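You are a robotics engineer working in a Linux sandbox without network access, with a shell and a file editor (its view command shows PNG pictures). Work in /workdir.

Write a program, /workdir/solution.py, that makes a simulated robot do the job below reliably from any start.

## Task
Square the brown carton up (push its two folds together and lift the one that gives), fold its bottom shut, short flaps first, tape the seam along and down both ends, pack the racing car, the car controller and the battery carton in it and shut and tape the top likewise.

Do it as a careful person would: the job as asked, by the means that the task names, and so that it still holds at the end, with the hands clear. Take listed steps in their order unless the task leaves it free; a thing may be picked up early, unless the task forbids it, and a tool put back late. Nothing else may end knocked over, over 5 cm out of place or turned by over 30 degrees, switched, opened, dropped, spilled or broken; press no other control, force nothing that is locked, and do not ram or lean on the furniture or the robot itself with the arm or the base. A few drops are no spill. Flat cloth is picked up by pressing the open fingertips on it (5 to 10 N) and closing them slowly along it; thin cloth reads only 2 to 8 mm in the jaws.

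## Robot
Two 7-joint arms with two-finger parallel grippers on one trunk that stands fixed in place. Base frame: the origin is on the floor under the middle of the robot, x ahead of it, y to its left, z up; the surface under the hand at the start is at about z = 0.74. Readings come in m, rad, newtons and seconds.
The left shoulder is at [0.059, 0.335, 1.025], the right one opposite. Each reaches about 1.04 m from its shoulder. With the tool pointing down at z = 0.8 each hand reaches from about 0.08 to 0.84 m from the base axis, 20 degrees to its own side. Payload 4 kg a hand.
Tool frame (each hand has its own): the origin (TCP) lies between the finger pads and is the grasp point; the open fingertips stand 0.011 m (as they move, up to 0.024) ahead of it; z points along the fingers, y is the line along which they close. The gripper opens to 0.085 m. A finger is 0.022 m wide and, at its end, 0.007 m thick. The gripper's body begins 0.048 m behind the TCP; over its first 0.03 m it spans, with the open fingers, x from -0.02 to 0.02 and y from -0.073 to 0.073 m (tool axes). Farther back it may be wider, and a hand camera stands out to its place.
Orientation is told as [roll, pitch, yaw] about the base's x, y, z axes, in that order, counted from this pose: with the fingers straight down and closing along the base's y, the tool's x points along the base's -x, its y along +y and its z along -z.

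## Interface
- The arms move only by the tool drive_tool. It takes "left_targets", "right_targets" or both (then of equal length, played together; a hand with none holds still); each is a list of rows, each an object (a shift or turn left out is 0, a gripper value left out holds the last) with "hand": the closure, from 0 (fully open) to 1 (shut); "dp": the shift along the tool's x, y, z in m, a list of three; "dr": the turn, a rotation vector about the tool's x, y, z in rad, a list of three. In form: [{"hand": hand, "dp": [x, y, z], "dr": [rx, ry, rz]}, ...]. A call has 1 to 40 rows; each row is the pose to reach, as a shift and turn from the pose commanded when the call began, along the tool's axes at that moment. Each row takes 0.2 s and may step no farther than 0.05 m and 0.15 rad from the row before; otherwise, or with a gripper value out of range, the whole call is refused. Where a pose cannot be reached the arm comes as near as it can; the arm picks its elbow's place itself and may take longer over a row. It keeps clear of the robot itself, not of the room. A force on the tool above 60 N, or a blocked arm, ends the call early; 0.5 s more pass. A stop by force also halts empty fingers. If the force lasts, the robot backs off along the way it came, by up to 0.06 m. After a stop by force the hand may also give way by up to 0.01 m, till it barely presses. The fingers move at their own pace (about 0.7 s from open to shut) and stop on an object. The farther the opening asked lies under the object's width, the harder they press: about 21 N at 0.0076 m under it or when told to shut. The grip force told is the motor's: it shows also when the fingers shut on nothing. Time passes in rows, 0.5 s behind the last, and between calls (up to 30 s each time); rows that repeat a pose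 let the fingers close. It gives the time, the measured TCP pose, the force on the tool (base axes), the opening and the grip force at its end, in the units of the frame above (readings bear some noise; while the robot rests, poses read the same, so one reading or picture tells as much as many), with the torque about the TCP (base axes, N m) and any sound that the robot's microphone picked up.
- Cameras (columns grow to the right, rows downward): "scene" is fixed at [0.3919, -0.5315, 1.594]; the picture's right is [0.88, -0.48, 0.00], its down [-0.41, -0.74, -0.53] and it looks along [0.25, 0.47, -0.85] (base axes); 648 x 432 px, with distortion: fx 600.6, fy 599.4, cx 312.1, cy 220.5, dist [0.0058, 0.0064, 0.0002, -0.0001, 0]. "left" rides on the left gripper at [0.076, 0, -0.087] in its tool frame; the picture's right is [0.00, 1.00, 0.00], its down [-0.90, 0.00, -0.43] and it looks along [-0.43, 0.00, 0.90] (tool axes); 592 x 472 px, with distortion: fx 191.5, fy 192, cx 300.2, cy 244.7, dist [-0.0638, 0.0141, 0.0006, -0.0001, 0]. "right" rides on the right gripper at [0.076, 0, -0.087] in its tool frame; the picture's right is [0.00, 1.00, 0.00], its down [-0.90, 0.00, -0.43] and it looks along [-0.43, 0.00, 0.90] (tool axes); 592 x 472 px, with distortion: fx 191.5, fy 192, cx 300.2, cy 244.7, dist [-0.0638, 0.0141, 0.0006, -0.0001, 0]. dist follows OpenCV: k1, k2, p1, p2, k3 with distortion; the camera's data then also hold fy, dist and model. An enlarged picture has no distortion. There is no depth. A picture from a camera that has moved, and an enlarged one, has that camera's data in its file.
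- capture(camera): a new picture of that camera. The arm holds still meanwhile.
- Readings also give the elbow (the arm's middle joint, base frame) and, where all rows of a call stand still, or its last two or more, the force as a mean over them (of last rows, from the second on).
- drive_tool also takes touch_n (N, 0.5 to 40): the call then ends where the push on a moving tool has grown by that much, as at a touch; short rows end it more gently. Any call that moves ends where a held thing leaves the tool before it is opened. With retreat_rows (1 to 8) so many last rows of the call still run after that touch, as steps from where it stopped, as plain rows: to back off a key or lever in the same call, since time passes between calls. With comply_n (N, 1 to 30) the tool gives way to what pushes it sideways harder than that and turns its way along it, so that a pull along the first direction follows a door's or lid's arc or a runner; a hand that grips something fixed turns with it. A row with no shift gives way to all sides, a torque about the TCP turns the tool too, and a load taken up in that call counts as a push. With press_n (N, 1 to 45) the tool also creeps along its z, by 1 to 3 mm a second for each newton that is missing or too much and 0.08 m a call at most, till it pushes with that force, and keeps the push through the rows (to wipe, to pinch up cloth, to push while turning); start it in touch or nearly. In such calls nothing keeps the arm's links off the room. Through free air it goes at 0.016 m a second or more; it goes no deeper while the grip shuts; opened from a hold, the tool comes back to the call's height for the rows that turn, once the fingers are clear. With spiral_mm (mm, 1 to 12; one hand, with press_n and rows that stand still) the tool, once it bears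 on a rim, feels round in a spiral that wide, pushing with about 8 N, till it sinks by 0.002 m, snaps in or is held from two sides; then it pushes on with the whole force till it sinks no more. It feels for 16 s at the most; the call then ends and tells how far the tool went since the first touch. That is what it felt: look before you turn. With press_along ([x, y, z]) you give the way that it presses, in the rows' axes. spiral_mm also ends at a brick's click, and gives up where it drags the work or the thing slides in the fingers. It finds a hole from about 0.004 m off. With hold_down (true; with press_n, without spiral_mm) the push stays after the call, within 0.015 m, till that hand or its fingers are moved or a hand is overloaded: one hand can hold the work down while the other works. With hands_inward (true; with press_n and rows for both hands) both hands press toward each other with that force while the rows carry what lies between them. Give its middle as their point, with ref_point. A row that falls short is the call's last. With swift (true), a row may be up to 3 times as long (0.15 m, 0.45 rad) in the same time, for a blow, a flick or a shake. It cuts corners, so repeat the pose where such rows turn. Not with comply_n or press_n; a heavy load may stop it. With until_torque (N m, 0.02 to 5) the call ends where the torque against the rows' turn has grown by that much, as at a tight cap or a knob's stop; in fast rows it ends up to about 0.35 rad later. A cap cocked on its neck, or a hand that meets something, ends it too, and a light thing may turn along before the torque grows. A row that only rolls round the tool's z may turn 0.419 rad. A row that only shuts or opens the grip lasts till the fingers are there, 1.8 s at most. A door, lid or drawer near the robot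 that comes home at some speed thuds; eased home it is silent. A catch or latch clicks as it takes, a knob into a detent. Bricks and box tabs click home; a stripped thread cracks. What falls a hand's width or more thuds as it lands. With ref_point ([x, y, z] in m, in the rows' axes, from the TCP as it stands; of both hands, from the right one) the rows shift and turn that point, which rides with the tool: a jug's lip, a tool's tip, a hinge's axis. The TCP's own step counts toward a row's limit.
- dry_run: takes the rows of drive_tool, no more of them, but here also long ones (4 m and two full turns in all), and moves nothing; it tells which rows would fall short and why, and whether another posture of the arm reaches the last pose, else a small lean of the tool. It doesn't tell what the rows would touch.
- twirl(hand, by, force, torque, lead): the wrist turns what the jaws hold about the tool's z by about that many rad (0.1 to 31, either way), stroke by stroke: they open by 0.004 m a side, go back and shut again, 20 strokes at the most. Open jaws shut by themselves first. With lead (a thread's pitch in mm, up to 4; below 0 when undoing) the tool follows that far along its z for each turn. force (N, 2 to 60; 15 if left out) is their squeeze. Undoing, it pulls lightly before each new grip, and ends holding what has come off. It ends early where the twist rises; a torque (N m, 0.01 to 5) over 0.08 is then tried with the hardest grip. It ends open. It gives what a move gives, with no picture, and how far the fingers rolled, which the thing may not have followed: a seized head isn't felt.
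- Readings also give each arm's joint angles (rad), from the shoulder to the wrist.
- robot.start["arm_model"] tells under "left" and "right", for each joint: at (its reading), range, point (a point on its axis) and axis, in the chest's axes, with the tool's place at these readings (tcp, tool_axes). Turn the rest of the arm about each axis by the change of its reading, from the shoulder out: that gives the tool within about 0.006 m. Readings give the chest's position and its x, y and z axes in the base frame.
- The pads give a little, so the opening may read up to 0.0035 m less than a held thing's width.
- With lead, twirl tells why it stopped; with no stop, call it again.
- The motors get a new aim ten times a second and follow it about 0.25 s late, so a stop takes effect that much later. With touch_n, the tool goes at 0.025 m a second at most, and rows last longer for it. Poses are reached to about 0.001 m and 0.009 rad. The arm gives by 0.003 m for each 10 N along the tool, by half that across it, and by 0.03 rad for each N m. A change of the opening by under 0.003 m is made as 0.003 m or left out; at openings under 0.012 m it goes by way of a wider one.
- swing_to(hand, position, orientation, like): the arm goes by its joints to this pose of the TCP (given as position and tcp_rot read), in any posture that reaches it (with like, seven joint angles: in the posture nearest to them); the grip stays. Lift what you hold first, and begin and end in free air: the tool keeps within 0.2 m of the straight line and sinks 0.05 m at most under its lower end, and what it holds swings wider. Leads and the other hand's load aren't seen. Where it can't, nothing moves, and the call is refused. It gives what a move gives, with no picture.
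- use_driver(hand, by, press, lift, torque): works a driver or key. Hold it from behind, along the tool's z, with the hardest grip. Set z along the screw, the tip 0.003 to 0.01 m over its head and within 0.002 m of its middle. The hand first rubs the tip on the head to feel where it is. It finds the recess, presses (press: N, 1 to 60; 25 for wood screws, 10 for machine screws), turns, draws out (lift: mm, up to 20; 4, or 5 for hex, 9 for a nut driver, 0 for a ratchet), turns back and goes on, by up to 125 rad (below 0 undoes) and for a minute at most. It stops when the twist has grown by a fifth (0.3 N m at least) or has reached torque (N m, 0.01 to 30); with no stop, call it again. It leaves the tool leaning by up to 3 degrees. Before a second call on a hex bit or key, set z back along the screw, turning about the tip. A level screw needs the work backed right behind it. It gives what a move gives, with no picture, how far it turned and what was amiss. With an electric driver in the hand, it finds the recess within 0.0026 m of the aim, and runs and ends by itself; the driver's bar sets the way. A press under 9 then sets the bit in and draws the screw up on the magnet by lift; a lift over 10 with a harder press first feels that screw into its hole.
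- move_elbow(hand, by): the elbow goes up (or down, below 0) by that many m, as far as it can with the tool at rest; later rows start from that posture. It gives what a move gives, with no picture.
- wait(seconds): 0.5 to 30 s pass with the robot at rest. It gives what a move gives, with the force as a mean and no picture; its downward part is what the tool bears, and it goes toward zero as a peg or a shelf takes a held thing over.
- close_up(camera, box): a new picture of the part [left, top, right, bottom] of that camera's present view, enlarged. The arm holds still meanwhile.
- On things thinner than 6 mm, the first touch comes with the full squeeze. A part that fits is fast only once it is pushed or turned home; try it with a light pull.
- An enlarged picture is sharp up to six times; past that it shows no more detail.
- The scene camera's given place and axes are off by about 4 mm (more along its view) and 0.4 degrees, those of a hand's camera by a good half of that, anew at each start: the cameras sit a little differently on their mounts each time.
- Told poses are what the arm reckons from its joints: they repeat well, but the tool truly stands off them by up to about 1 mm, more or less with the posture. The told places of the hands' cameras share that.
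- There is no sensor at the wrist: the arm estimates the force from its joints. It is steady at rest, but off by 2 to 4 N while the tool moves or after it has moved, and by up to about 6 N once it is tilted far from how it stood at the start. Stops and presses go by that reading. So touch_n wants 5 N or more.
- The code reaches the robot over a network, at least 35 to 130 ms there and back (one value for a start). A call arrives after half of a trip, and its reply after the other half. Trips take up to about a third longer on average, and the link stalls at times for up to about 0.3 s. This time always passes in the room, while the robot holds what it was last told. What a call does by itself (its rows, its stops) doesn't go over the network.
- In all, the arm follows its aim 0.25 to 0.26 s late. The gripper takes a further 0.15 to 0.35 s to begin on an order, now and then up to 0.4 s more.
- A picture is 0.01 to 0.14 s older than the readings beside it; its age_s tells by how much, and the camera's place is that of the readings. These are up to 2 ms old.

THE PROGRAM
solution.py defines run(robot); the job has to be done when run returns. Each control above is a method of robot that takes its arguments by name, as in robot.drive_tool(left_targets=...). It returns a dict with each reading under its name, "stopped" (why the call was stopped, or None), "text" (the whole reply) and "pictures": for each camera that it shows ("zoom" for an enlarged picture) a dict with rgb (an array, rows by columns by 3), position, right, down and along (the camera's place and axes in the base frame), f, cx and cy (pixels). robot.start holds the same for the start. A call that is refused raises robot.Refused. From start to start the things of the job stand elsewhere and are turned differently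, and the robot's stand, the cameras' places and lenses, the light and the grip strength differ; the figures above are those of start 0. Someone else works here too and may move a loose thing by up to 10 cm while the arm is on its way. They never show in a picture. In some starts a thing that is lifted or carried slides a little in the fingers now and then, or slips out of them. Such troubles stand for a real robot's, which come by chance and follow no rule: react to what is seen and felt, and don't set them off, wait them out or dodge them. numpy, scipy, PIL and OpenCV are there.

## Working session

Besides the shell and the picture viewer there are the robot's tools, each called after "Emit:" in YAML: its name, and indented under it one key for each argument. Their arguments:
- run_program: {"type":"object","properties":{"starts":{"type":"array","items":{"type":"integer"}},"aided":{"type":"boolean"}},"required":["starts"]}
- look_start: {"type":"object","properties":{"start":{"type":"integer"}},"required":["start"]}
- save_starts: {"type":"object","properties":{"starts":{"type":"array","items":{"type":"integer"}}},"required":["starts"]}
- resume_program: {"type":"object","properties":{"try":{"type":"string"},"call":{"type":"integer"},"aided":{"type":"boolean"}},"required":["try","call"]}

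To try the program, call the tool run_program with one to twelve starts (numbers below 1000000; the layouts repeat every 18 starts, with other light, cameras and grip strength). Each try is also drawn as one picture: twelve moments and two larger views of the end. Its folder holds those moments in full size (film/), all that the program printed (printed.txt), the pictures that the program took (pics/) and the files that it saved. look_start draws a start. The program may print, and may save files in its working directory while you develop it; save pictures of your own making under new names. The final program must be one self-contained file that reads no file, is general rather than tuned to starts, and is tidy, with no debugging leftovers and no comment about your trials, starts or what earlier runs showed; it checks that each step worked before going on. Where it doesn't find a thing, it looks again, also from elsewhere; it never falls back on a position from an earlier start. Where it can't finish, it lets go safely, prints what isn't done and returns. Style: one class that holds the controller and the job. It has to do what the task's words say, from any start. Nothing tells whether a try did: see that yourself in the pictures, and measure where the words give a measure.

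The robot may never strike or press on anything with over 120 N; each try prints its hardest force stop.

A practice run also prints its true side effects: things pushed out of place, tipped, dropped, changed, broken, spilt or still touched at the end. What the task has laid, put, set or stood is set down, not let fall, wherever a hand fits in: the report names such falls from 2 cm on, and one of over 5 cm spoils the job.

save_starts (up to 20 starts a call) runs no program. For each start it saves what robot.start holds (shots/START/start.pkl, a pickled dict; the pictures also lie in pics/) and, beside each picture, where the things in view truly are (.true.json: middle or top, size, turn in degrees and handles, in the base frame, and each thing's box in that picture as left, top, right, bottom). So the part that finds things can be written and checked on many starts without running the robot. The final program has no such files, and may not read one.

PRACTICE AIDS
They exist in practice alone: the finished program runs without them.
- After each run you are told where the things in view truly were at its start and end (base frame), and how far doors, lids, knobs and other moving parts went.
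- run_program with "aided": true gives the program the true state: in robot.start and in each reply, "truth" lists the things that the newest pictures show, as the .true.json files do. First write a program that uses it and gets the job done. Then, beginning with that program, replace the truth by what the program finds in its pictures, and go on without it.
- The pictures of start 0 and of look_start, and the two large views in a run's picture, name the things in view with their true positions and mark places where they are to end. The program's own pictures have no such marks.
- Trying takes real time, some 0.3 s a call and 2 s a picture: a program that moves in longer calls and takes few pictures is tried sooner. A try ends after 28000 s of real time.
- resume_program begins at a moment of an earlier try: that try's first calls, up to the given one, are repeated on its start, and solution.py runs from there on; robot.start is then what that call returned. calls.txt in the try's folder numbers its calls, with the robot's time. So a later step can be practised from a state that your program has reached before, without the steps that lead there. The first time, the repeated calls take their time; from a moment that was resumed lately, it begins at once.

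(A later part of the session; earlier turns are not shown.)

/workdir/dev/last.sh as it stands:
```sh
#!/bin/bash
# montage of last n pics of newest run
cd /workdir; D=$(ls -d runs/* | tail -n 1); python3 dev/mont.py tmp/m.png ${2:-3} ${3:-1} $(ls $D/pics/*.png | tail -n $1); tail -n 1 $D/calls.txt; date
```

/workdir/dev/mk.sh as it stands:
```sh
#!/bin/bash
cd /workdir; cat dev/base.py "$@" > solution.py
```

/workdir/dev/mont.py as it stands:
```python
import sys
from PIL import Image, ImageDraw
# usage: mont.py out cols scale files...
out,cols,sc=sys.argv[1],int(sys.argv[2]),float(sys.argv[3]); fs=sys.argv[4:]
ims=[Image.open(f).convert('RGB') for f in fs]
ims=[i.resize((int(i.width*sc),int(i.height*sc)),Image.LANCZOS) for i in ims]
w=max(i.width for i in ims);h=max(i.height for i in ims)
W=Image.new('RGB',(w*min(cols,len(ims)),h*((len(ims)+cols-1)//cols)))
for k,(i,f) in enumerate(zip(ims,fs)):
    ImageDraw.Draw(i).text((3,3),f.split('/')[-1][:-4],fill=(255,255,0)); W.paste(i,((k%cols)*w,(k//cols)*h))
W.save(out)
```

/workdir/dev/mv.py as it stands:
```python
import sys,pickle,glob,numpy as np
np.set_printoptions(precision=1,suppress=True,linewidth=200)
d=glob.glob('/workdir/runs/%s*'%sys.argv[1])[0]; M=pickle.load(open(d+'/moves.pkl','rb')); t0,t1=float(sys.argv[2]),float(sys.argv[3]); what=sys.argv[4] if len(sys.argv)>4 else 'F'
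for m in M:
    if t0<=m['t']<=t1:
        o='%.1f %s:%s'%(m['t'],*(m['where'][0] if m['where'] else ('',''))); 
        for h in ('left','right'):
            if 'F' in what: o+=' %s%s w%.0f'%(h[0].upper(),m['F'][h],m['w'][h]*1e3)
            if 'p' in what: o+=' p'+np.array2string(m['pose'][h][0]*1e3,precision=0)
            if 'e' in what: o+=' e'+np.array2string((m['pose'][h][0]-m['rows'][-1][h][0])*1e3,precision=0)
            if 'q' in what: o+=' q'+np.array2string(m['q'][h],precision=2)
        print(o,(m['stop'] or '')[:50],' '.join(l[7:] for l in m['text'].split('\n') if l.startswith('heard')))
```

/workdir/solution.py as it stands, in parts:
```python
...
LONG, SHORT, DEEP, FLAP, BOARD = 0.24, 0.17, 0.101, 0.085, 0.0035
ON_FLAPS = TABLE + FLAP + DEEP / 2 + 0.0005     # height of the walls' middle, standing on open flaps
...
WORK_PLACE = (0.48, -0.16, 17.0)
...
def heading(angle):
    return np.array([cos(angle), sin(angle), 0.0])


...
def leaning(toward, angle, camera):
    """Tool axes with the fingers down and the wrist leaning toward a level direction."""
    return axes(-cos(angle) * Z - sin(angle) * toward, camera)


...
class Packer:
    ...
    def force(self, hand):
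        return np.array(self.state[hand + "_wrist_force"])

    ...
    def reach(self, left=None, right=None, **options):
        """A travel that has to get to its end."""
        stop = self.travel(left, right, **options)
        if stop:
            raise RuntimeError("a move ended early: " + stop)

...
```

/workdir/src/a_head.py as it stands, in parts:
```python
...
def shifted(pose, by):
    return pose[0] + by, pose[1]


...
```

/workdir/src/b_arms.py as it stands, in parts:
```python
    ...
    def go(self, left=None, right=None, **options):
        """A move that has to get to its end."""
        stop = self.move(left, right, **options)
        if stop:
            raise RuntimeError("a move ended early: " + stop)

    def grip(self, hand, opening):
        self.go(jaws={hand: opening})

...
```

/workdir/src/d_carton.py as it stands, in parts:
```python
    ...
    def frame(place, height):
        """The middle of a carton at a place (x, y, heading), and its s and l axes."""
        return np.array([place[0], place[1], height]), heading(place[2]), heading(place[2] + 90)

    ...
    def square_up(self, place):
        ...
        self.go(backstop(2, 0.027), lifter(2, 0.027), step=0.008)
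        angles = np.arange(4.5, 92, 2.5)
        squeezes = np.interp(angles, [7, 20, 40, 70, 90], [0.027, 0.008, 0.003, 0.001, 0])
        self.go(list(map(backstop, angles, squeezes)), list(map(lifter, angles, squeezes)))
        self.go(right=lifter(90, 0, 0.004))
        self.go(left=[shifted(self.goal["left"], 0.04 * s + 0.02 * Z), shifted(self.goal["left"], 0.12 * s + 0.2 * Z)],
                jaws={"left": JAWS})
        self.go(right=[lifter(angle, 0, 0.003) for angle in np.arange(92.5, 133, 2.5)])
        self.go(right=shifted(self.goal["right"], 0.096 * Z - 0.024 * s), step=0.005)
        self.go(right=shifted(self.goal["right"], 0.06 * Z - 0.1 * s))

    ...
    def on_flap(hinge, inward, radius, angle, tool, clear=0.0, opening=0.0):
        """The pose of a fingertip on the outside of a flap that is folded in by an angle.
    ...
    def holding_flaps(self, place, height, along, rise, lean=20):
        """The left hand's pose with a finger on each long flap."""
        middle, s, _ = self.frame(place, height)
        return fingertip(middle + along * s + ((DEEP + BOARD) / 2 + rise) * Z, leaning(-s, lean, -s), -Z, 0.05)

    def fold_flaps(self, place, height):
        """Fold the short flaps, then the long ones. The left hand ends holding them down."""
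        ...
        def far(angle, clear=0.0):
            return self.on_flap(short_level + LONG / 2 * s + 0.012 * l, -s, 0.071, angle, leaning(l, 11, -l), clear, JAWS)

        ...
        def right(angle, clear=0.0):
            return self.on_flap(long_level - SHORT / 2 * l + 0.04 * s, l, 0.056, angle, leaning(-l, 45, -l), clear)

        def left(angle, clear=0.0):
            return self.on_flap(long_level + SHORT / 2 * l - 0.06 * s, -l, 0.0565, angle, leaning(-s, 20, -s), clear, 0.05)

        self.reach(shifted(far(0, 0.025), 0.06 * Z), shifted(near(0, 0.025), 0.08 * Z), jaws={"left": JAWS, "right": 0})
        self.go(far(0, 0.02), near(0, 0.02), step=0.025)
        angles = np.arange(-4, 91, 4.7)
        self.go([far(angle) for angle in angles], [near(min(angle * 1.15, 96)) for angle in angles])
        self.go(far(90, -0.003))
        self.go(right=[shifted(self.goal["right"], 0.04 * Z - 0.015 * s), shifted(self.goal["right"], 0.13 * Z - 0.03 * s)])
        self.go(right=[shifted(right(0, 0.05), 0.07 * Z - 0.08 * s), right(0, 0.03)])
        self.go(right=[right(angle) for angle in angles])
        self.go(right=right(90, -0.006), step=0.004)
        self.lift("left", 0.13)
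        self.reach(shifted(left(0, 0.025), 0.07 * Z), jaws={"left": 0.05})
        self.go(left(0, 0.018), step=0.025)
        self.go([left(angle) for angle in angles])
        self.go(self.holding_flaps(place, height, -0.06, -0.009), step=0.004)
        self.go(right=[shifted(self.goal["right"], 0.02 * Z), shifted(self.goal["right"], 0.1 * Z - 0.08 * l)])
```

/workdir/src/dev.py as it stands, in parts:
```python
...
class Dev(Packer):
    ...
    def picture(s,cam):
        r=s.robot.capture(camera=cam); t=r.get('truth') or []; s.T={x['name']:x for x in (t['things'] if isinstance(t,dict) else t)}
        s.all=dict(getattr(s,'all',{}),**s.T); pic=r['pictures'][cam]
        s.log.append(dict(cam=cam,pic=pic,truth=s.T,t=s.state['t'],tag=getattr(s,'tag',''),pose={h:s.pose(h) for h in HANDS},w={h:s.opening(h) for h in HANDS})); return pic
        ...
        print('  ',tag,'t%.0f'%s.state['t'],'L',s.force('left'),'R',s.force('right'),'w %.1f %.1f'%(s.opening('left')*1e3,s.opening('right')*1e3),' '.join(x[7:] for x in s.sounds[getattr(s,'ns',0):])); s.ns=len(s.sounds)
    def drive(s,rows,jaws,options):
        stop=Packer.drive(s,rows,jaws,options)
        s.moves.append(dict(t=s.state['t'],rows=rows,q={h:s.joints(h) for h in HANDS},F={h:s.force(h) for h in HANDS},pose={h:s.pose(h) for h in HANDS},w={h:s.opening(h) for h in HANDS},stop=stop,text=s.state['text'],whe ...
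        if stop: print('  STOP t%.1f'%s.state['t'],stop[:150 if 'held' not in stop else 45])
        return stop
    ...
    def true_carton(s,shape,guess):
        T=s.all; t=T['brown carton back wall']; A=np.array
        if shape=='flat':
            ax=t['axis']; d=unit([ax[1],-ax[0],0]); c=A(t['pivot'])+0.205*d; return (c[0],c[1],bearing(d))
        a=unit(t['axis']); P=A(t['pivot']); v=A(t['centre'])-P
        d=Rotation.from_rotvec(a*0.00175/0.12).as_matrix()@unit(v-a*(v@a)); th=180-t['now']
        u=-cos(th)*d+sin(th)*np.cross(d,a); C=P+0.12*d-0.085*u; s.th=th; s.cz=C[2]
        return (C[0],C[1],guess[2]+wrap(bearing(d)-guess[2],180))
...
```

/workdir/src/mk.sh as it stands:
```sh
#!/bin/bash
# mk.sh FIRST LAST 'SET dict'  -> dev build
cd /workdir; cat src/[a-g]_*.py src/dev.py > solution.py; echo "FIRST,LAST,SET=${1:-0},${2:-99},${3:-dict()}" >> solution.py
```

```bash
cd /workdir; python3 - <<'E'
s=open('src/d_carton.py').read()
old='''        self.go(right=shifted(self.goal["right"], 0.096 * Z - 0.024 * s), step=0.005)
'''
s=s.replace(old,'''        self.wait(9)    # the creases take their set
'''+old); open('src/d_carton.py','w').write(s)
s=open('src/b_arms.py').read()
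s=s.replace('''    def grip(self, hand, opening):''','''    def wait(self, seconds):
        self.state = self.robot.wait(seconds=seconds)

    def grip(self, hand, opening):''')
open('src/b_arms.py','w').write(s)
E
tail -n 8 runs/045_start8/calls.txt; src/mk.sh 2 5 "dict($(cat src/set8.txt),place=(0.47,-0.115,88))"
```

```text
67 138.1 s drive_tool
68 138.2 s capture
69 146.8 s wait
70 147.0 s capture
71 155.7 s wait
72 155.8 s capture
73 164.4 s wait
74 164.6 s capture
```

Emit:
resume_program:
  try: "045_start8"
  call: 68
  aided: true

```text
start 8: the program ran to its end; ended at 239 s after 52 calls; force stops 0; side effects: parcel right bottom is still touched; parcel gun is still touched; parcel back bottom is still touched; picture: runs/046_start8/film.png
truly, at the start (base frame, m): racing car middle [0.407, 0.065, 0.758], turned 96.0 degrees; brown carton inside top [0.599, -0.01, 0.828], turned -119.0 degrees; car controller middle [0.515, 0.179, 0.756], turned -117.0 degrees; battery carton middle [0.787, 0.203, 0.766], turned -27.0 degrees; spoiler middle [0.615, 0.355, 0.771], turned -90.0 degrees; brown carton back bottom flap middle [0.474, -0.135, 0.752], turned to 0.0 degrees (shut 90.0, open 0.0); brown carton right bottom flap middle [0.461, -0.168, 0.745], turned to -0.0 degrees (shut 90.0, open 0.0); brown carton back wall middle [0.557, -0.18, 0.752], turned to 178.0 degrees (shut 90.0, open 0.0); lamp bar middle [0.57, 0.428, 0.76], turned -90.0 degrees; brown carton right wall middle [0.54, -0.211, 0.745], turned to 2.0 degrees (shut 90.0, open 0.0); brown carton left bottom flap middle [0.576, 0.043, 0.749], turned to 0.0 degrees (shut 90.0, open 0.0); aerial tube middle [0.65, 0.485, 0.818], turned -90.0 degrees; brown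 carton front bottom flap middle [0.556, 0.014, 0.742], turned to 0.0 degrees (shut 90.0, open 0.0); bumper middle [0.57, 0.492, 0.762], turned -90.0 degrees; brown carton back top flap middle [0.639, -0.225, 0.752], turned to 0.0 degrees (shut 90.0, open 0.0); brown carton right top flap middle [0.619, -0.254, 0.745], turned to -0.0 degrees (shut 90.0, open 0.0)
truly, at the end (base frame, m): brown carton middle [0.388, -0.043, 0.878], turned -136.0 degrees; racing car middle [0.375, 0.31, 0.758], turned 0.0 degrees; brown carton inside top [0.448, -0.106, 0.922], turned -136.0 degrees; car controller middle [0.375, 0.4, 0.756], turned -180.0 degrees; battery carton middle [0.375, 0.49, 0.766], turned -180.0 degrees; brown carton right bottom flap middle [0.39, -0.164, 0.92], turned to 94.5 degrees (shut 90.0, open 0.0); red tape gun middle [0.644, -0.22, 0.999], turned 24.0 degrees; brown carton back bottom flap middle [0.505, -0.174, 0.97], turned to -2.5 degrees (shut 90.0, open 0.0); brown carton right wall middle [0.358, -0.192, 0.877], turned to 87.7 degrees (shut 90.0, open 0.0); brown carton back wall middle [0.504, -0.172, 0.876], turned to 92.3 degrees (shut 90.0, open 0.0); brown carton front bottom flap middle [0.387, -0.043, 0.971], turned to -1.3 degrees (shut 90.0, open 0.0); brown carton left bottom flap middle [0.508, -0.047, 0.949], turned to 53.6 degrees (shut 90.0, open 0.0); brown carton right top flap middle [0.358, -0.192, 0.787], turned to 0.0 degrees (shut 90.0, open 0.0); brown carton back top flap middle [0.502, -0.171, 0.783], turned to 2.6 degrees (shut 90.0, open 0.0); brown carton left wall middle [0.533, -0.023, 0.877], turned to 87.7 degrees (shut 90.0, open 0.0); brown carton front top flap middle [0.388, -0.043, 0.784], turned to 0.8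 degrees (shut 90.0, open 0.0)
truly, parts that move: brown carton back bottom flap turns from 90 (shut) to 0 (open) degrees: 0 at the start, -3.7 to 5.1 on the way, -2.5 at the end; brown carton right bottom flap turns from 90 (shut) to 0 (open) degrees: -0 at the start, -0 to 94.5 on the way, 94.5 at the end; brown carton back wall turns from 90 (shut) to 0 (open) degrees: 178 at the start, 45.7 to 178 on the way, 92.3 at the end; brown carton right wall turns from 90 (shut) to 0 (open) degrees: 2 at the start, 2 to 134.3 on the way, 87.7 at the end; brown carton left bottom flap turns from 90 (shut) to 0 (open) degrees: 0 at the start, 0 to 91.6 on the way, 53.6 at the end; brown carton front bottom flap turns from 90 (shut) to 0 (open) degrees: 0 at the start, -1.5 to 0.3 on the way, -1.3 at the end; brown carton back top flap turns from 90 (shut) to 0 (open) degrees: 0 at the start, -4.8 to 2.6 on the way, 2.6 at the end; brown carton right top flap turns from 90 (shut) to 0 (open) degrees: -0 at the start, -0 to 0.1 on the way, 0 at the end
step 2 t138.2
lying t139 0.4737 -0.1104 87.7 wall 92 z 0.8283 
  STOP t157.0 stopped in row 5 (left hand): the held thing 
step 3 t159.8
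standing t164 0.4823 -0.1596 87.5 wall 90 z 0.8760 
standing t182 0.4794 -0.1608 17.3 wall 89 z 0.8760 
bottom up t220 0.4463 -0.1073 43.8 wall 88 z 0.8760 bb=-3 bt=3 lb=54 rb=94
step 4 t220.3
gun (0.538, -0.478, -14.0)
  STOP t238.9 right hand out of reach, approached as far as the arm can: row 12 (row 12: joint 6 at its end (1 is at the shoulder); short by 0.037 m and 0.105 rad)
FAIL a move ended early: right hand out of reach, approached as far as the arm can: row 12 (row 12: joint 6 at its end (1 is at the shoulder); short by 0.037 m and 0.105 rad) [('tape', 753), ('tape_seam', 606)] [ 0.7  1.  -1.   1.   1.1  1.5  1.3] [-0.4  1.4 -1.3  0.4  0.1  2.  -0.9]
```

View /workdir/runs/046_start8/film.png

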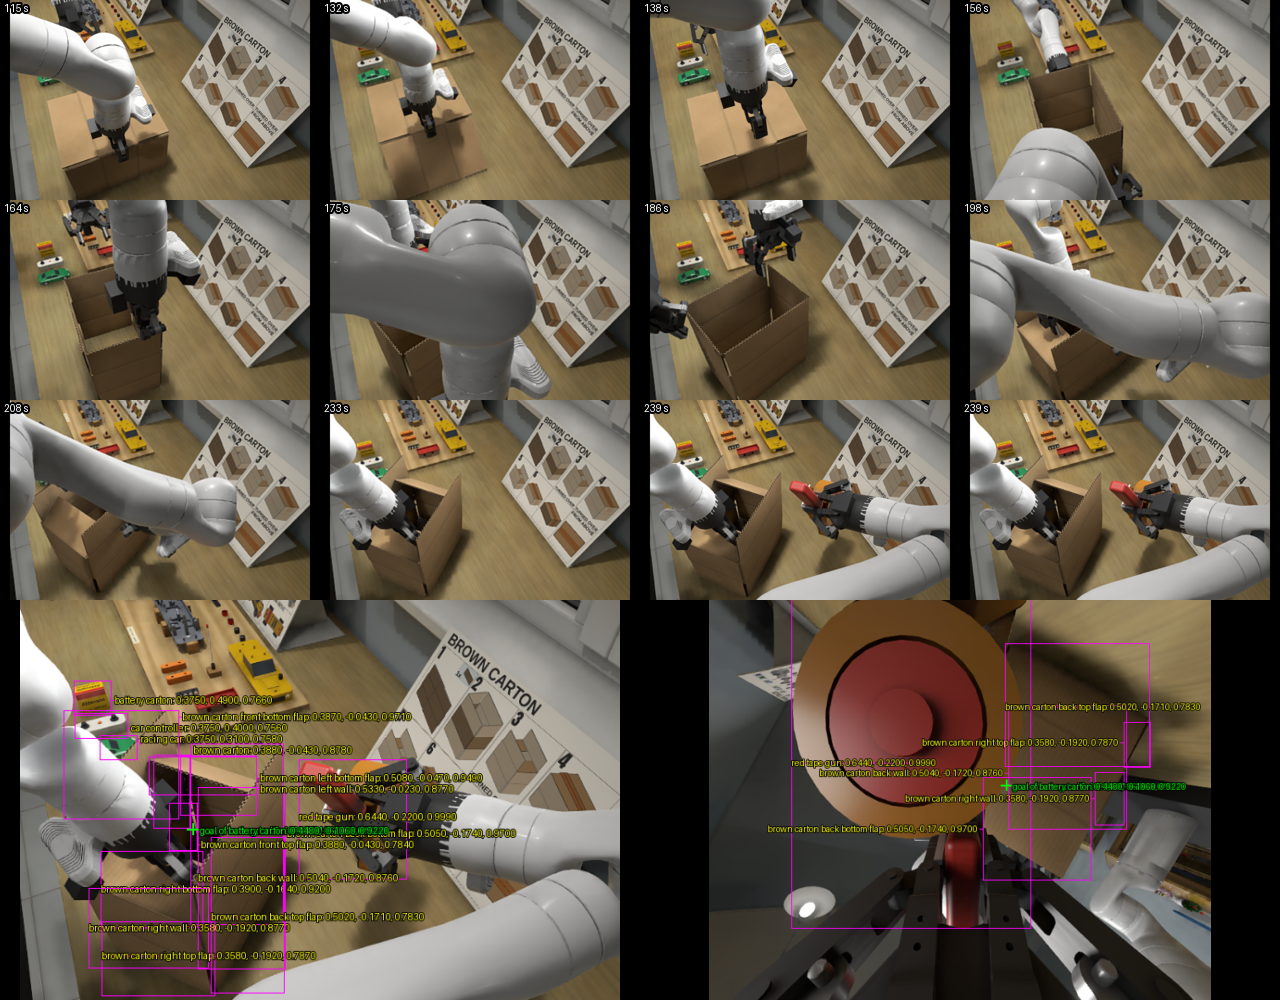

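```bash
cd /workdir; python3 dev/mv.py 046_start8 181 221 Fq; grep -n " 18[12]\.[0-9] s" runs/046_start8/calls.txt;  grep -n "def fold_flaps" solution.py; ls runs/046_start8/film
```

```text
181.7 find_carton:354 L[-1.4 -0.7 -2.2] w40 q[-0.48  0.24 -0.99  1.69  0.21  1.33 -0.02] R[ 0.3 -0.6  0.7] w0 q[-0.11  0.32 -0.16  1.32  0.05  1.5  -0.05]  
185.8 fold_flaps:533 L[-0.1  1.8 -1.7] w85 q[ 0.52  0.98 -0.89  0.4   0.66  1.72  0.41] R[ 1.7 -0.7  0.4] w0 q[-0.09 -0.33 -0.31  2.08 -0.14  1.02 -2.12]  
187.3 fold_flaps:534 L[-0.1  1.2 -1. ] w85 q[ 0.42  0.97 -0.93  0.69  0.67  1.51  0.31] R[ 0.6 -1.8  0.8] w0 q[-0.1  -0.22 -0.39  2.29 -0.13  0.71 -2.15]  
192.1 fold_flaps:536 L[1.  3.5 5. ] w85 q[ 0.44  0.92 -0.91  1.08  0.68  1.23  0.05] R[ 1.  -2.5  6.6] w0 q[-0.04  0.12 -0.48  2.17  0.2   0.52 -2.52]  
192.9 fold_flaps:537 L[-0.4  3.1  6.1] w85 q[ 0.44  0.92 -0.91  1.09  0.68  1.23  0.05] R[ 2.4 -2.7  6.4] w0 q[-0.04  0.12 -0.48  2.17  0.2   0.52 -2.52]  
194.6 fold_flaps:538 L[0.3 2.  6.5] w86 q[ 0.45  0.92 -0.91  1.08  0.68  1.23  0.04] R[ 1.9 -0.8  1. ] w0 q[-0.11 -0.14 -0.43  1.94 -0.06  0.99 -2.25]  
197.6 fold_flaps:539 L[-0.3  1.4  6. ] w86 q[ 0.45  0.92 -0.91  1.08  0.68  1.23  0.04] R[ 1.1 -0.8  2.5] w0 q[-0.33  0.79 -0.09  1.16 -0.59  1.66 -0.93]  
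202.5 fold_flaps:540 L[-3.2  3.9  6.2] w85 q[ 0.45  0.92 -0.91  1.09  0.68  1.23  0.04] R[ 3.6 -4.2  6.2] w0 q[-0.2   0.72 -0.12  1.43 -0.65  1.4  -0.93]  
203.5 fold_flaps:541 L[-2.9  3.6  6.1] w85 q[ 0.45  0.92 -0.91  1.09  0.68  1.23  0.04] R[ 4.6 -4.6  6.9] w0 q[-0.2   0.72 -0.12  1.44 -0.65  1.38 -0.92]  
204.9 fold_flaps:542 L[-0.2  1.6 -1.7] w85 q[ 0.53  0.85 -0.94  0.75  0.63  1.56  0.15] R[ 2.1 -0.9  2.8] w0 q[-0.19  0.73 -0.12  1.44 -0.65  1.38 -0.92]  
208.2 fold_flaps:543 L[-2.3  1.1 -2. ] w50 q[ 0.59  0.71 -1.1   1.16  0.96  1.7   1.32] R[ 3.  -1.2  2.5] w0 q[-0.19  0.73 -0.12  1.44 -0.65  1.38 -0.92]  
209.4 fold_flaps:544 L[-1.6  3.2 -0.8] w50 q[ 0.59  0.77 -1.06  1.3   0.99  1.55  1.21] R[ 3.  -0.9  2.5] w0 q[-0.19  0.73 -0.12  1.44 -0.65  1.38 -0.92]  
214.2 fold_flaps:545 L[-2.8  2.1  3.6] w50 q[ 0.75  0.96 -0.97  1.02  1.08  1.57  1.29] R[ 3.  -1.9  2.4] w0 q[-0.19  0.73 -0.12  1.44 -0.65  1.38 -0.92]  
215.5 fold_flaps:546 L[-4.   1.   4.3] w50 q[ 0.74  0.96 -0.96  1.05  1.09  1.54  1.27] R[ 2.1 -1.8  3.7] w0 q[-0.19  0.73 -0.12  1.44 -0.65  1.38 -0.92]  
216.9 fold_flaps:547 L[-3.  -0.3  3.4] w50 q[ 0.74  0.96 -0.96  1.05  1.09  1.54  1.27] R[1.  0.4 2.2] w0 q[-0.3   0.7  -0.09  1.13 -0.61  1.72 -1.02]  
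220.3 find_carton:354 L[-2.8 -0.8  2.4] w50 q[ 0.74  0.96 -0.96  1.05  1.09  1.54  1.27] R[-0.9 -0.4  0.9] w0 q[-0.13  0.48 -0.25  1.35  0.12  1.32  0.18]  
91:91 181.7 s drive_tool
92:92 181.8 s capture
93:93 182.0 s capture
515:    def fold_flaps(self, place, height):
00_115s.png
01_132s.png
02_138s.png
03_156s.png
04_164s.png
05_175s.png
06_186s.png
07_198s.png
08_208s.png
09_233s.png
10_239s.png
11_239s.png
```

```bash
cd /workdir; python3 - <<'E'
s=open('src/dev.py').read()
s=s.replace("    def drive(s,rows","""    def st(s,tag,cams=('scene','left','right')):
        s.all={}
        for c in cams: s.picture(c); s.log[-1]['tag']='st '+tag
        try: p='%.4f %.4f %.1f'%s.true_carton('x',WORK_PLACE)+' w%.0f z%.4f'%(s.th,s.cz)
        except KeyError: p='?'
        print('  #',tag,'t%.1f'%s.state['t'],p,' '.join('%s%s=%.0f'%(n.split()[2][0],n.split()[3][0],t['now']) for n,t in sorted(s.all.items()) if 'flap' in n and abs(t['now'])>1.5),'L',s.force('left'),'R',s.force('right'))
    def drive(s,rows""")
open('src/dev.py','w').write(s)
s=open('src/d_carton.py').read()
s=s.replace('''        self.go(far(90, -0.003))
''','''        self.go(far(90, -0.003))
        self.st("short")
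''').replace('''        self.go(right=[right(angle) for angle in angles])
''','''        self.st("before right")
        self.go(right=[right(angle) for angle in angles[:5]])
        self.st("right 15")
        return
''')
open('tmp/d.py','w').write(s)
E
cat > src/x1.py <<'E'
def run(robot):
    s=Dev(robot); s.fold_flaps((0.4794,-0.1608,17.3),ON_FLAPS)
E
cat src/[a-c]_*.py tmp/d.py src/[e-g]_*.py src/dev.py src/x1.py > solution.py; sed -n '/def long_flaps/,/^def /p' dev/steps.py | head -50
```

```text
def long_flaps(s):
    C,d,e,ax,th=box_truth(s); d=d*np.sign(d[0]); l=np.cross(Z,d); top=C+0.0505*Z
    RA=axes(-cosd(10)*Z-sind(10)*l,-l); A_=lambda h:(top+0.025*l+(h+0.002)*Z-0.011*RA[:,2],RA)
    RB=axes(-Z+0.45*l+0.3*d,-l); HB=top-0.085*l-0.085*d
    rr=lambda f:np.interp(f,[0,45,90],[0.078,0.055,0.05])
    travel(s,{'left':A_(0.11),'right':(flap_tip(HB,l,RB,0,0.078,0.04)[0]+0.04*Z,RB)},{'left':0,'right':1})
    s.go('left',*A_(0.04)); s.go('left',*A_(-0.006),step=0.01); box_truth(s); blog(s,'held '+flaps(s))
    s.go('right',*flap_tip(HB,l,RB,0,0.078,0.012)); a=-3
    for b in (10,25,45,70,92):
        s.play({'right':[flap_tip(HB,l,RB,f,rr(f)) for f in np.linspace(a,b,int((b-a)/5)+2)[1:]]}); blog(s,'phi%d '%b+flaps(s)); a=b
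    s.go('left',*A_(0.13)); blog(s,'A up '+flaps(s))
    s.go('right',s.cmd['right'][0]-0.002*Z)
    RC=axes(-Z-0.45*l,l); HC=top+0.085*l+0.05*d
    s.go('left',s.cmd['left'][0]+0.1*l)
    travel(s,{'left':(flap_tip(HC,-l,RC,0,0.078,0.03)[0]+0.05*Z,RC)},{'left':1}); s.go('left',*flap_tip(HC,-l,RC,0,0.078,0.012)); a=-3
    for b in (25,50,70,92):
        s.play({'left':[flap_tip(HC,-l,RC,f,rr(f)) for f in np.linspace(a,b,int((b-a)/5)+2)[1:]]}); blog(s,'phi%d '%b+flaps(s)); a=b
    s.play({'left':[flap_tip(HC,-l,RC,f,0.05) for f in np.linspace(90,25,12)],'right':[flap_tip(HB,l,RB,f,0.05) for f in np.linspace(90,25,12)]}); blog(s,'rest '+flaps(s))
    s.go2((s.cmd['left'][0]+0.08*Z,None),(s.cmd['right'][0]+0.08*Z-0.2*l,None)); box_truth(s); blog(s,'rest '+flaps(s))
GRIP=A(-0.038,-0.0175,0); ROLLER=A(0.1415,-0.05,0.0); GT=np.diag([1.0,-1.0,-1.0])
def inhand(s):
```

Emit:
resume_program:
  try: "046_start8"
  call: 93
  aided: true

```text
start 8: the program ran to its end; ended at 201 s after 16 calls; force stops 0; side effects: parcel left bottom is still touched; parcel back bottom is still touched; parcel right bottom is still touched; picture: runs/047_start8/film.png
truly, at the start (base frame, m): racing car middle [0.407, 0.065, 0.758], turned 96.0 degrees; brown carton inside top [0.599, -0.01, 0.828], turned -119.0 degrees; car controller middle [0.515, 0.179, 0.756], turned -117.0 degrees; battery carton middle [0.787, 0.203, 0.766], turned -27.0 degrees; spoiler middle [0.615, 0.355, 0.771], turned -90.0 degrees; brown carton back bottom flap middle [0.474, -0.135, 0.752], turned to 0.0 degrees (shut 90.0, open 0.0); brown carton right bottom flap middle [0.461, -0.168, 0.745], turned to -0.0 degrees (shut 90.0, open 0.0); brown carton back wall middle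 [0.557, -0.18, 0.752], turned to 178.0 degrees (shut 90.0, open 0.0); lamp bar middle [0.57, 0.428, 0.76], turned -90.0 degrees; brown carton right wall middle [0.54, -0.211, 0.745], turned to 2.0 degrees (shut 90.0, open 0.0); brown carton left bottom flap middle [0.576, 0.043, 0.749], turned to 0.0 degrees (shut 90.0, open 0.0); aerial tube middle [0.65, 0.485, 0.818], turned -90.0 degrees; brown carton front bottom flap middle [0.556, 0.014, 0.742], turned to 0.0 degrees (shut 90.0, open 0.0); bumper middle [0.57, 0.492, 0.762], turned -90.0 degrees; brown carton back top flap middle [0.639, -0.225, 0.752], turned to 0.0 degrees (shut 90.0, open 0.0); brown carton right top flap middle [0.619, -0.254, 0.745], turned to -0.0 degrees (shut 90.0, open 0.0)
truly, at the end (base frame, m): brown carton middle [0.462, -0.068, 0.876], turned -161.0 degrees; brown carton inside top [0.49, -0.15, 0.921], turned -161.0 degrees; brown carton back bottom flap middle [0.515, -0.227, 0.97], turned to 7.9 degrees (shut 90.0, open 0.0); brown carton right bottom flap middle [0.415, -0.176, 0.923], turned to 89.7 degrees (shut 90.0, open 0.0); brown carton left bottom flap middle [0.564, -0.125, 0.923], turned to 90.0 degrees (shut 90.0, open 0.0); brown carton front bottom flap middle [0.462, -0.067, 0.97], turned to -1.5 degrees (shut 90.0, open 0.0); brown carton back wall middle [0.517, -0.233, 0.876], turned to 90.6 degrees (shut 90.0, open 0.0); brown carton right wall middle [0.374, -0.19, 0.876], turned to 89.4 degrees (shut 90.0, open 0.0); brown carton left wall middle [0.605, -0.111, 0.876], turned to 89.4 degrees (shut 90.0, open 0.0); brown carton back top flap middle [0.517, -0.233, 0.783], turned to -0.2 degrees (shut 90.0, open 0.0); brown carton front top flap middle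 [0.463, -0.069, 0.783], turned to 1.5 degrees (shut 90.0, open 0.0); brown carton right top flap middle [0.374, -0.19, 0.787], turned to 0.1 degrees (shut 90.0, open 0.0); brown carton left top flap middle [0.605, -0.111, 0.787], turned to -0.0 degrees (shut 90.0, open 0.0); red tape gun middle [0.538, -0.478, 0.769], turned -14.0 degrees; carton leaflet middle [0.921, -0.131, 0.873], turned -90.0 degrees
truly, parts that move: brown carton back bottom flap turns from 90 (shut) to 0 (open) degrees: 0 at the start, -1.5 to 7.9 on the way, 7.9 at the end; brown carton right bottom flap turns from 90 (shut) to 0 (open) degrees: -0 at the start, -0 to 91.1 on the way, 89.7 at the end; brown carton back wall turns from 90 (shut) to 0 (open) degrees: 178 at the start, 88.1 to 178 on the way, 90.6 at the end; brown carton right wall turns from 90 (shut) to 0 (open) degrees: 2 at the start, 2 to 91.9 on the way, 89.4 at the end; brown carton left bottom flap turns from 90 (shut) to 0 (open) degrees: 0 at the start, 0 to 90.3 on the way, 90 at the end; brown carton front bottom flap turns from 90 (shut) to 0 (open) degrees: 0 at the start, -1.5 to 0.3 on the way, -1.5 at the end; brown carton back top flap turns from 90 (shut) to 0 (open) degrees: 0 at the start, -0.4 to 0.4 on the way, -0.2 at the end; brown carton right top flap turns from 90 (shut) to 0 (open) degrees: -0 at the start, -0 to 0.1 on the way, 0.1 at the end
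  # short t192.9 0.4917 -0.1556 16.3 w92 z0.8760 lb=90 rb=91 L [-1.   3.5  5.4] R [ 1.4 -4.3  7.4]
  # before right t198.2 0.4919 -0.1566 16.3 w92 z0.8760 lb=90 rb=90 L [0.6 1.1 5.8] R [0.9 1.4 2.5]
  # right 15 t200.2 0.4900 -0.1506 18.8 w89 z0.8760 bb=8 lb=90 rb=90 L [-1.2  3.3  6.3] R [ 3.  -3.2  2.3]
```

```bash
cd /workdir; dev/last.sh 9 3 0.7
```

```text
109 200.6 s capture
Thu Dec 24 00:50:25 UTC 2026
```

View /workdir/tmp/m.png

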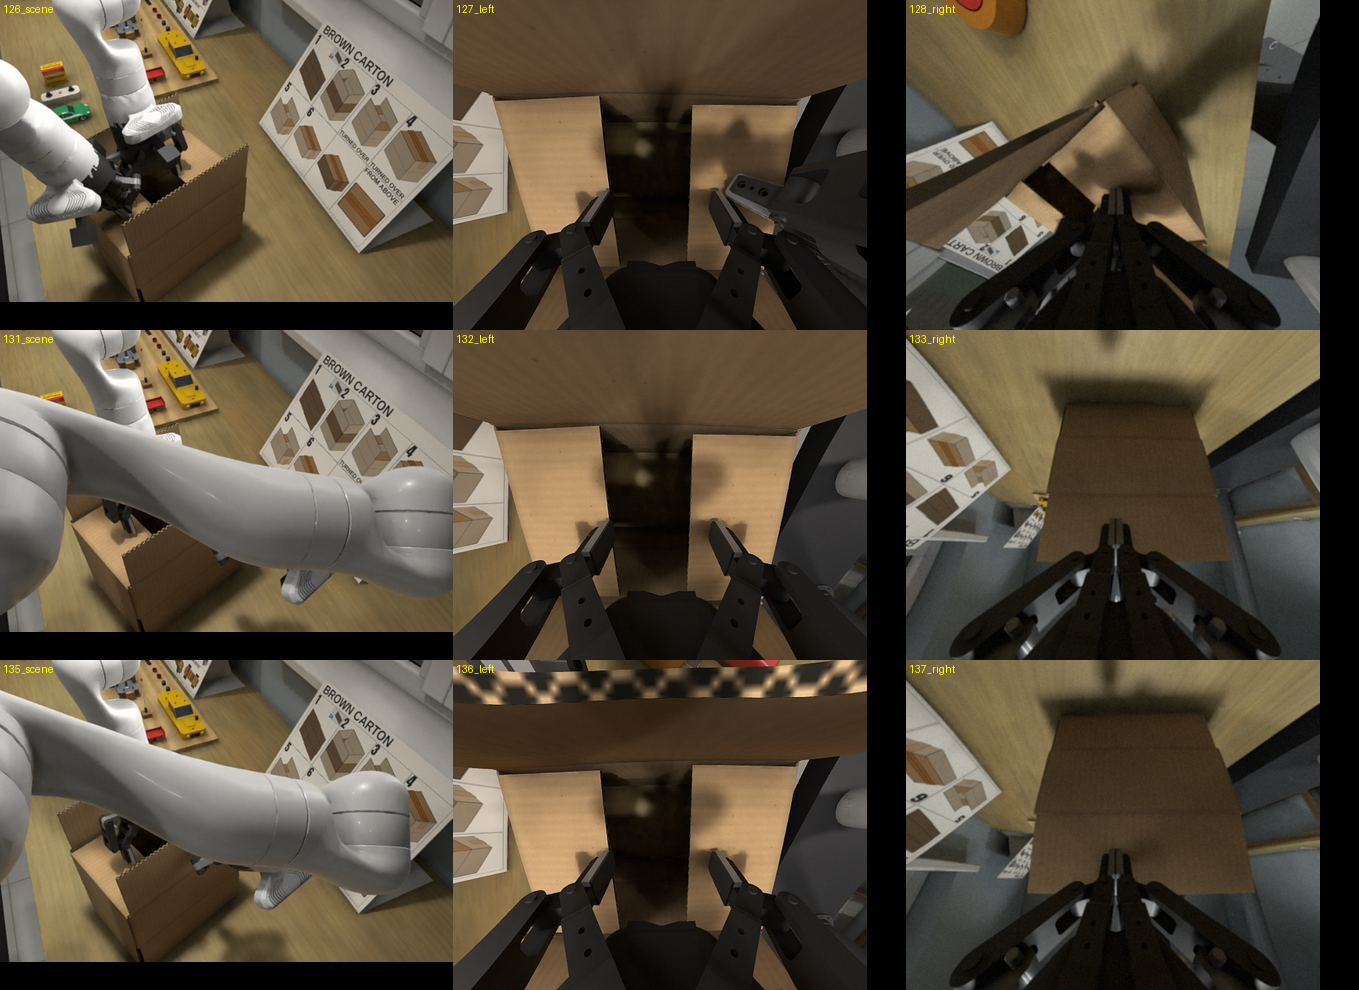

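```bash
cd /workdir; sed -n '/def flap_tip/,/^def long_flaps/p' dev/steps.py | head -40; cat runs/028_start13/printed.txt | cut -c1-200 | tail -n 14; cat runs/030_start13/printed.txt | cut -c1-200 | tail -n 16
```

```text
def flap_tip(H,i,R,phi,r,gap=0):
    P=H+r*(sind(phi)*i+cosd(phi)*Z)+(0.0035+gap)*(-cosd(phi)*i+sind(phi)*Z); nrm=cosd(phi)*i-sind(phi)*Z
    off=0.011*np.clip(nrm@R[:,0]*6,-1,1)*R[:,0]+0.007*np.clip(nrm@R[:,1]*6,-1,1)*R[:,1]
    return P-off-0.0242*R[:,2],R
def long_flaps(s):
pinch 0.0035 [0.988, 0.744, 0.096, 0.908, -0.065, 1.497, -2.339]
yawed t127.0 (array([ 0.4864, -0.1696,  0.876 ]), 15.1, array([0., 0., 1.]), 87.7) l F[-0.1 -1.  -1.2] r F[-0.5 -1.1  0.6]
phi10 ba=6 fr=6 le=67 ri=68 t136.3 (array([ 0.4864, -0.1705,  0.876 ]), 12.8, array([0., 0., 1.]), 89.9) l F[-1.3  4.4  1.3] r F[ 2.4 -6.3  0.9]
phi20 ba=6 fr=6 le=67 ri=68 t137.5 (array([ 0.4879, -0.1709,  0.876 ]), 12.4, array([0., 0., 1.]), 89.9) l F[-6.2 15.6  6.1] r F[  2.9 -17.    1.5]
phi30 ba=6 fr=6 le=67 ri=68 t138.7 (array([ 0.4884, -0.1733,  0.876 ]), 12.3, array([0., 0., 1.]), 89.9) l F[-11.9  27.8  12.1] r F[  6.1 -28.1   5.2]
rest ba=6 fr=6 le=67 ri=68 t138.7 (array([ 0.4884, -0.1733,  0.876 ]), 12.3, array([0., 0., 1.]), 89.9) l F[-11.9  27.8  12.1] r F[  6.1 -28.1   5.2]
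held ba=-0 fr=-0 le=90 ri=90 t135.4 (array([ 0.4907, -0.1681,  0.876 ]), 14.7, array([0., 0., 1.]), 87.7) l F[-0.2 -1.2  8.2] r F[-0.4 -0.7 -1.5]
phi10 ba=7 fr=1 le=90 ri=90 t137.6 (array([ 0.4905, -0.1672,  0.8763]), 14.9, array([0., 0., 1.]), 87.8) l F[-1.1  0.1  8.3] r F[-0.2 -1.6  0.2]
phi25 ba=13 fr=5 le=90 ri=90 t139.0 (array([ 0.4897, -0.1596,  0.876 ]), 14.5, array([0., 0., 1.]), 88.5) l F[-1.1  0.8  7.8] r F[ 0.3 -4.7  4. ]
phi45 ba=26 fr=8 le=90 ri=90 t140.6 (array([ 0.489 , -0.1563,  0.876 ]), 14.5, array([0., 0., 1.]), 88.8) l F[-1.   1.1  7. ] r F[ 1.5 -3.9  7.6]
phi70 ba=53 fr=11 le=91 ri=91 t142.3 (array([ 0.487 , -0.1515,  0.876 ]), 12.6, array([0., 0., 1.]), 89.0) l F[-0.6  2.3  6.5] r F[ 0.3 -6.7  2.9]
phi92 ba=72 fr=12 le=91 ri=91 t143.9 (array([ 0.4857, -0.1503,  0.876 ]), 11.0, array([0., 0., 1.]), 89.6) l F[0.7 0.8 5.9] r F[ 0.2 -0.8 13.2]
A up ba=73 fr=-0 le=89 ri=89 t145.3 (array([ 0.4858, -0.1506,  0.876 ]), 11.0, array([0., 0., 1.]), 89.6) l F[ 0.4 -0.5 -1.5] r F[ 1.8 -0.6 10.9]
phi25 ba=81 fr=33 le=89 ri=89 t155.6 (array([ 0.4863, -0.152 ,  0.876 ]), 11.2, array([0., 0., 1.]), 89.6) l F[-1.7  3.5  5. ] r F[ 1.1 -2.8  8.9]
phi50 ba=81 fr=56 le=89 ri=89 t157.3 (array([ 0.4859, -0.1521,  0.876 ]), 11.2, array([0., 0., 1.]), 89.6) l F[ 1.4 -0.3  6.6] r F[ 0.9 -1.5  9.3]
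phi70 ba=82 fr=67 le=90 ri=89 t158.9 (array([ 0.4901, -0.1592,  0.876 ]), 6.7, array([0., 0., 1.]), 91.4) l F[-1.2  4.3  6.2] r F[ 2.5 -3.9  8.8]
phi92 ba=82 fr=86 le=90 ri=90 t160.6 (array([ 0.4917, -0.1622,  0.876 ]), 4.8, array([0., 0., 1.]), 91.8) l F[-0.3  2.4  7.2] r F[ 2.9 -2.9  8.3]
rest ba=47 fr=42 le=87 ri=87 t163.6 (array([ 0.4902, -0.1629,  0.876 ]), 5.1, array([0., 0., 1.]), 90.1) l F[ 2.3 -1.7 -1.3] r F[0.2 1.5 2.1]
rest ba=47 fr=42 le=87 ri=87 t165.3 (array([ 0.4902, -0.1629,  0.876 ]), 5.1, array([0., 0., 1.]), 90.1) l F[ 2.1 -2.1 -1. ] r F[-0.3  1.7  0.4]
```

```bash
cd /workdir; python3 - <<'E'
s=open('src/d_carton.py').read()
i=s.index('    def fold_flaps')
s=s[:i]+'''    def fold_short_flaps(self, place, height):
        """Bend both short flaps far past level and hold them there till they stay about level."""
        middle, s, l = self.frame(place, height + DEEP / 2 - BOARD)
        tools = leaning(l, 14, -l), leaning(-s, 20, heading(place[2] - 130))

        def hands(angle, clear=0.0, rise=0.0):
            radius = np.interp(angle, [0, 90], [0.066, 0.052])
            return [shifted(self.on_flap(middle + side * LONG / 2 * s, -side * s, radius, angle, tool, clear), rise * Z)
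                    for side, tool in zip((1, -1), tools)]

        self.reach(*hands(0, 0.025, 0.06), jaws={"left": 0, "right": 0})
        self.go(*hands(0, 0.02), step=0.025)
        self.go(*map(list, zip(*[hands(angle) for angle in np.linspace(-4, 131, 28)])))
        self.st("over")
        self.wait(HOLD)
        self.go(*hands(131, 0, 0.06), step=0.01)
        self.go(*hands(90, 0, 0.12))
        self.st("short")

    def fold_long_flaps(self, place, height):
        """Fold both long flaps against each other. The left hand ends holding them down."""
        middle, s, l = self.frame(place, height + DEEP / 2)
        tools = leaning(l, 35, -l), leaning(-l, 40, -l)

        def hands(angle, clear=0.0, rise=0.0):
            radius = np.interp(angle, [0, 90], [0.066, 0.048])
            return [shifted(self.on_flap(middle + side * SHORT / 2 * l, -side * l, radius, angle, tool, clear), rise * Z)
                    for side, tool in zip((1, -1), tools)]

        def astride(angle, clear=0.0):
            return self.on_flap(middle + SHORT / 2 * l - 0.065 * s, -l, 0.0565, angle, leaning(-s, 20, -s), clear, 0.05)

        self.reach(*hands(0, 0.03, 0.07))
        self.go(*hands(0, 0.02), step=0.025)
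        self.go(*map(list, zip(*[hands(angle) for angle in np.linspace(-4, 45, 11)])))
        self.st("45")
        self.go(*map(list, zip(*[hands(angle) for angle in np.linspace(50, 90, 9)])))
        self.go(*hands(90, -0.005), step=0.004)
        self.st("90")
        self.wait(4)
        self.go([hands(angle)[0] for angle in (75, 60, 45, 30)] + [hands(30, 0, 0.05)[0]])
        self.st("left free")
        self.reach(shifted(astride(30), 0.05 * Z), jaws={"left": 0.05})
        self.go([astride(angle) for angle in np.linspace(30, 90, 11)], step=0.02)
        self.go(self.holding_flaps(place, height, -0.065, -0.009), step=0.004)
        self.st("held")
        self.go(right=[shifted(self.goal["right"], 0.02 * Z), shifted(self.goal["right"], 0.1 * Z - 0.08 * l)])
        self.st("done")

    def fold_flaps(self, place, height):
        self.fold_short_flaps(place, height)
        self.fold_long_flaps(place, height)
'''
open('src/d_carton.py','w').write(s)
E
cat > src/x1.py <<'E'
HOLD=12
def run(robot):
    s=Dev(robot)
    try: s.fold_flaps((0.4794,-0.1608,17.3),ON_FLAPS)
    finally: pickle.dump(s.moves,open('moves.pkl','wb'))
E
cat src/[a-g]_*.py src/dev.py src/x1.py > solution.py
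```

```text
(no output)
```

Emit:
resume_program:
  try: "046_start8"
  call: 93
  aided: true

```text
start 8: the program crashed; ended at 186 s after 1 calls; force stops 0; side effects: none; picture: runs/048_start8/film.png
truly, at the start (base frame, m): racing car middle [0.407, 0.065, 0.758], turned 96.0 degrees; brown carton inside top [0.599, -0.01, 0.828], turned -119.0 degrees; car controller middle [0.515, 0.179, 0.756], turned -117.0 degrees; battery carton middle [0.787, 0.203, 0.766], turned -27.0 degrees; spoiler middle [0.615, 0.355, 0.771], turned -90.0 degrees; brown carton back bottom flap middle [0.474, -0.135, 0.752], turned to 0.0 degrees (shut 90.0, open 0.0); brown carton right bottom flap middle [0.461, -0.168, 0.745], turned to -0.0 degrees (shut 90.0, open 0.0); brown carton back wall middle [0.557, -0.18, 0.752], turned to 178.0 degrees (shut 90.0, open 0.0); lamp bar middle [0.57, 0.428, 0.76], turned -90.0 degrees; brown carton right wall middle [0.54, -0.211, 0.745], turned to 2.0 degrees (shut 90.0, open 0.0); brown carton left bottom flap middle [0.576, 0.043, 0.749], turned to 0.0 degrees (shut 90.0, open 0.0); aerial tube middle [0.65, 0.485, 0.818], turned -90.0 degrees; brown carton front bottom flap middle [0.556, 0.014, 0.742], turned to 0.0 degrees (shut 90.0, open 0.0); bumper middle [0.57, 0.492, 0.762], turned -90.0 degrees; brown carton back top flap middle [0.639, -0.225, 0.752], turned to 0.0 degrees (shut 90.0, open 0.0); brown carton right top flap middle [0.619, -0.254, 0.745], turned to -0.0 degrees (shut 90.0, open 0.0)
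truly, at the end (base frame, m): brown carton middle [0.455, -0.078, 0.876], turned -163.0 degrees; racing car middle [0.375, 0.31, 0.758], turned 0.0 degrees; brown carton inside top [0.481, -0.16, 0.921], turned -163.0 degrees; car controller middle [0.375, 0.4, 0.756], turned -180.0 degrees; battery carton middle [0.375, 0.49, 0.766], turned -180.0 degrees; brown carton left bottom flap middle [0.596, -0.125, 0.966], turned to -0.0 degrees (shut 90.0, open 0.0); brown carton right bottom flap middle [0.363, -0.197, 0.966], turned to -0.0 degrees (shut 90.0, open 0.0); brown carton front bottom flap middle [0.455, -0.078, 0.97], turned to 0.2 degrees (shut 90.0, open 0.0); brown carton right wall middle [0.363, -0.197, 0.876], turned to 89.2 degrees (shut 90.0, open 0.0); brown carton left wall middle [0.596, -0.125, 0.876], turned to 89.2 degrees (shut 90.0, open 0.0); brown carton back bottom flap middle [0.504, -0.244, 0.97], turned to 0.0 degrees (shut 90.0, open 0.0); brown carton back wall middle [0.504, -0.244, 0.876], turned to 90.8 degrees (shut 90.0, open 0.0); brown carton right top flap middle [0.363, -0.197, 0.787], turned to 0.1 degrees (shut 90.0, open 0.0); brown carton left top flap middle [0.596, -0.125, 0.787], turned to -0.0 degrees (shut 90.0, open 0.0); brown carton front top flap middle [0.455, -0.078, 0.783], turned to 0.0 degrees (shut 90.0, open 0.0); brown carton back top flap middle [0.504, -0.244, 0.783], turned to 0.3 degrees (shut 90.0, open 0.0)
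truly, parts that move: brown carton back bottom flap turns from 90 (shut) to 0 (open) degrees: 0 at the start, 0 to 0 on the way, 0 at the end; brown carton right bottom flap turns from 90 (shut) to 0 (open) degrees: -0 at the start, -0 to -0 on the way, -0 at the end; brown carton back wall turns from 90 (shut) to 0 (open) degrees: 178 at the start, 90.8 to 178 on the way, 90.8 at the end; brown carton right wall turns from 90 (shut) to 0 (open) degrees: 2 at the start, 2 to 89.2 on the way, 89.2 at the end; brown carton left bottom flap turns from 90 (shut) to 0 (open) degrees: 0 at the start, 0 to 0 on the way, -0 at the end; brown carton front bottom flap turns from 90 (shut) to 0 (open) degrees: 0 at the start, 0 to 0.2 on the way, 0.2 at the end; brown carton back top flap turns from 90 (shut) to 0 (open) degrees: 0 at the start, 0 to 0.3 on the way, 0.3 at the end; brown carton right top flap turns from 90 (shut) to 0 (open) degrees: -0 at the start, -0 to 0.1 on the way, 0.1 at the end
  STOP t186.3 left hand out of reach, approached as far as the arm can: row 16 (row 16: joint 4 at its end (1 is at the shoulder); short by 0.007 m and 0.017 rad)
Traceback (most recent call last):
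  File "solution.py", line 851, in run
    try: s.fold_flaps((0.4794,-0.1608,17.3),ON_FLAPS)
         ~~~~~~~~~~~~^^^^^^^^^^^^^^^^^^^^^^^^^^^^^^^^
  File "solution.py", line 565, in fold_flaps
    self.fold_short_flaps(place, height)
    ~~~~~~~~~~~~~~~~~~~~~^^^^^^^^^^^^^^^
  File "solution.py", line 525, in fold_short_flaps
    self.reach(*hands(0, 0.025, 0.06), jaws={"left": 0, "right": 0})
    ~~~~~~~~~~^^^^^^^^^^^^^^^^^^^^^^^^^^^^^^^^^^^^^^^^^^^^^^^^^^^^^^
  File "solution.py", line 311, in reach
    raise RuntimeError("a move ended early: " + stop)
RuntimeError: a move ended early: left hand out of reach, approached as far as the arm can: row 16 (row 16: joint 4 at its end (1 is at the shoulder); short by 0.007 m and 0.017 rad)
```

```bash
cd /workdir; dev/last.sh 21 6 0.42
```

```text
94 186.3 s drive_tool
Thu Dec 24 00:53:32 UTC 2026
```

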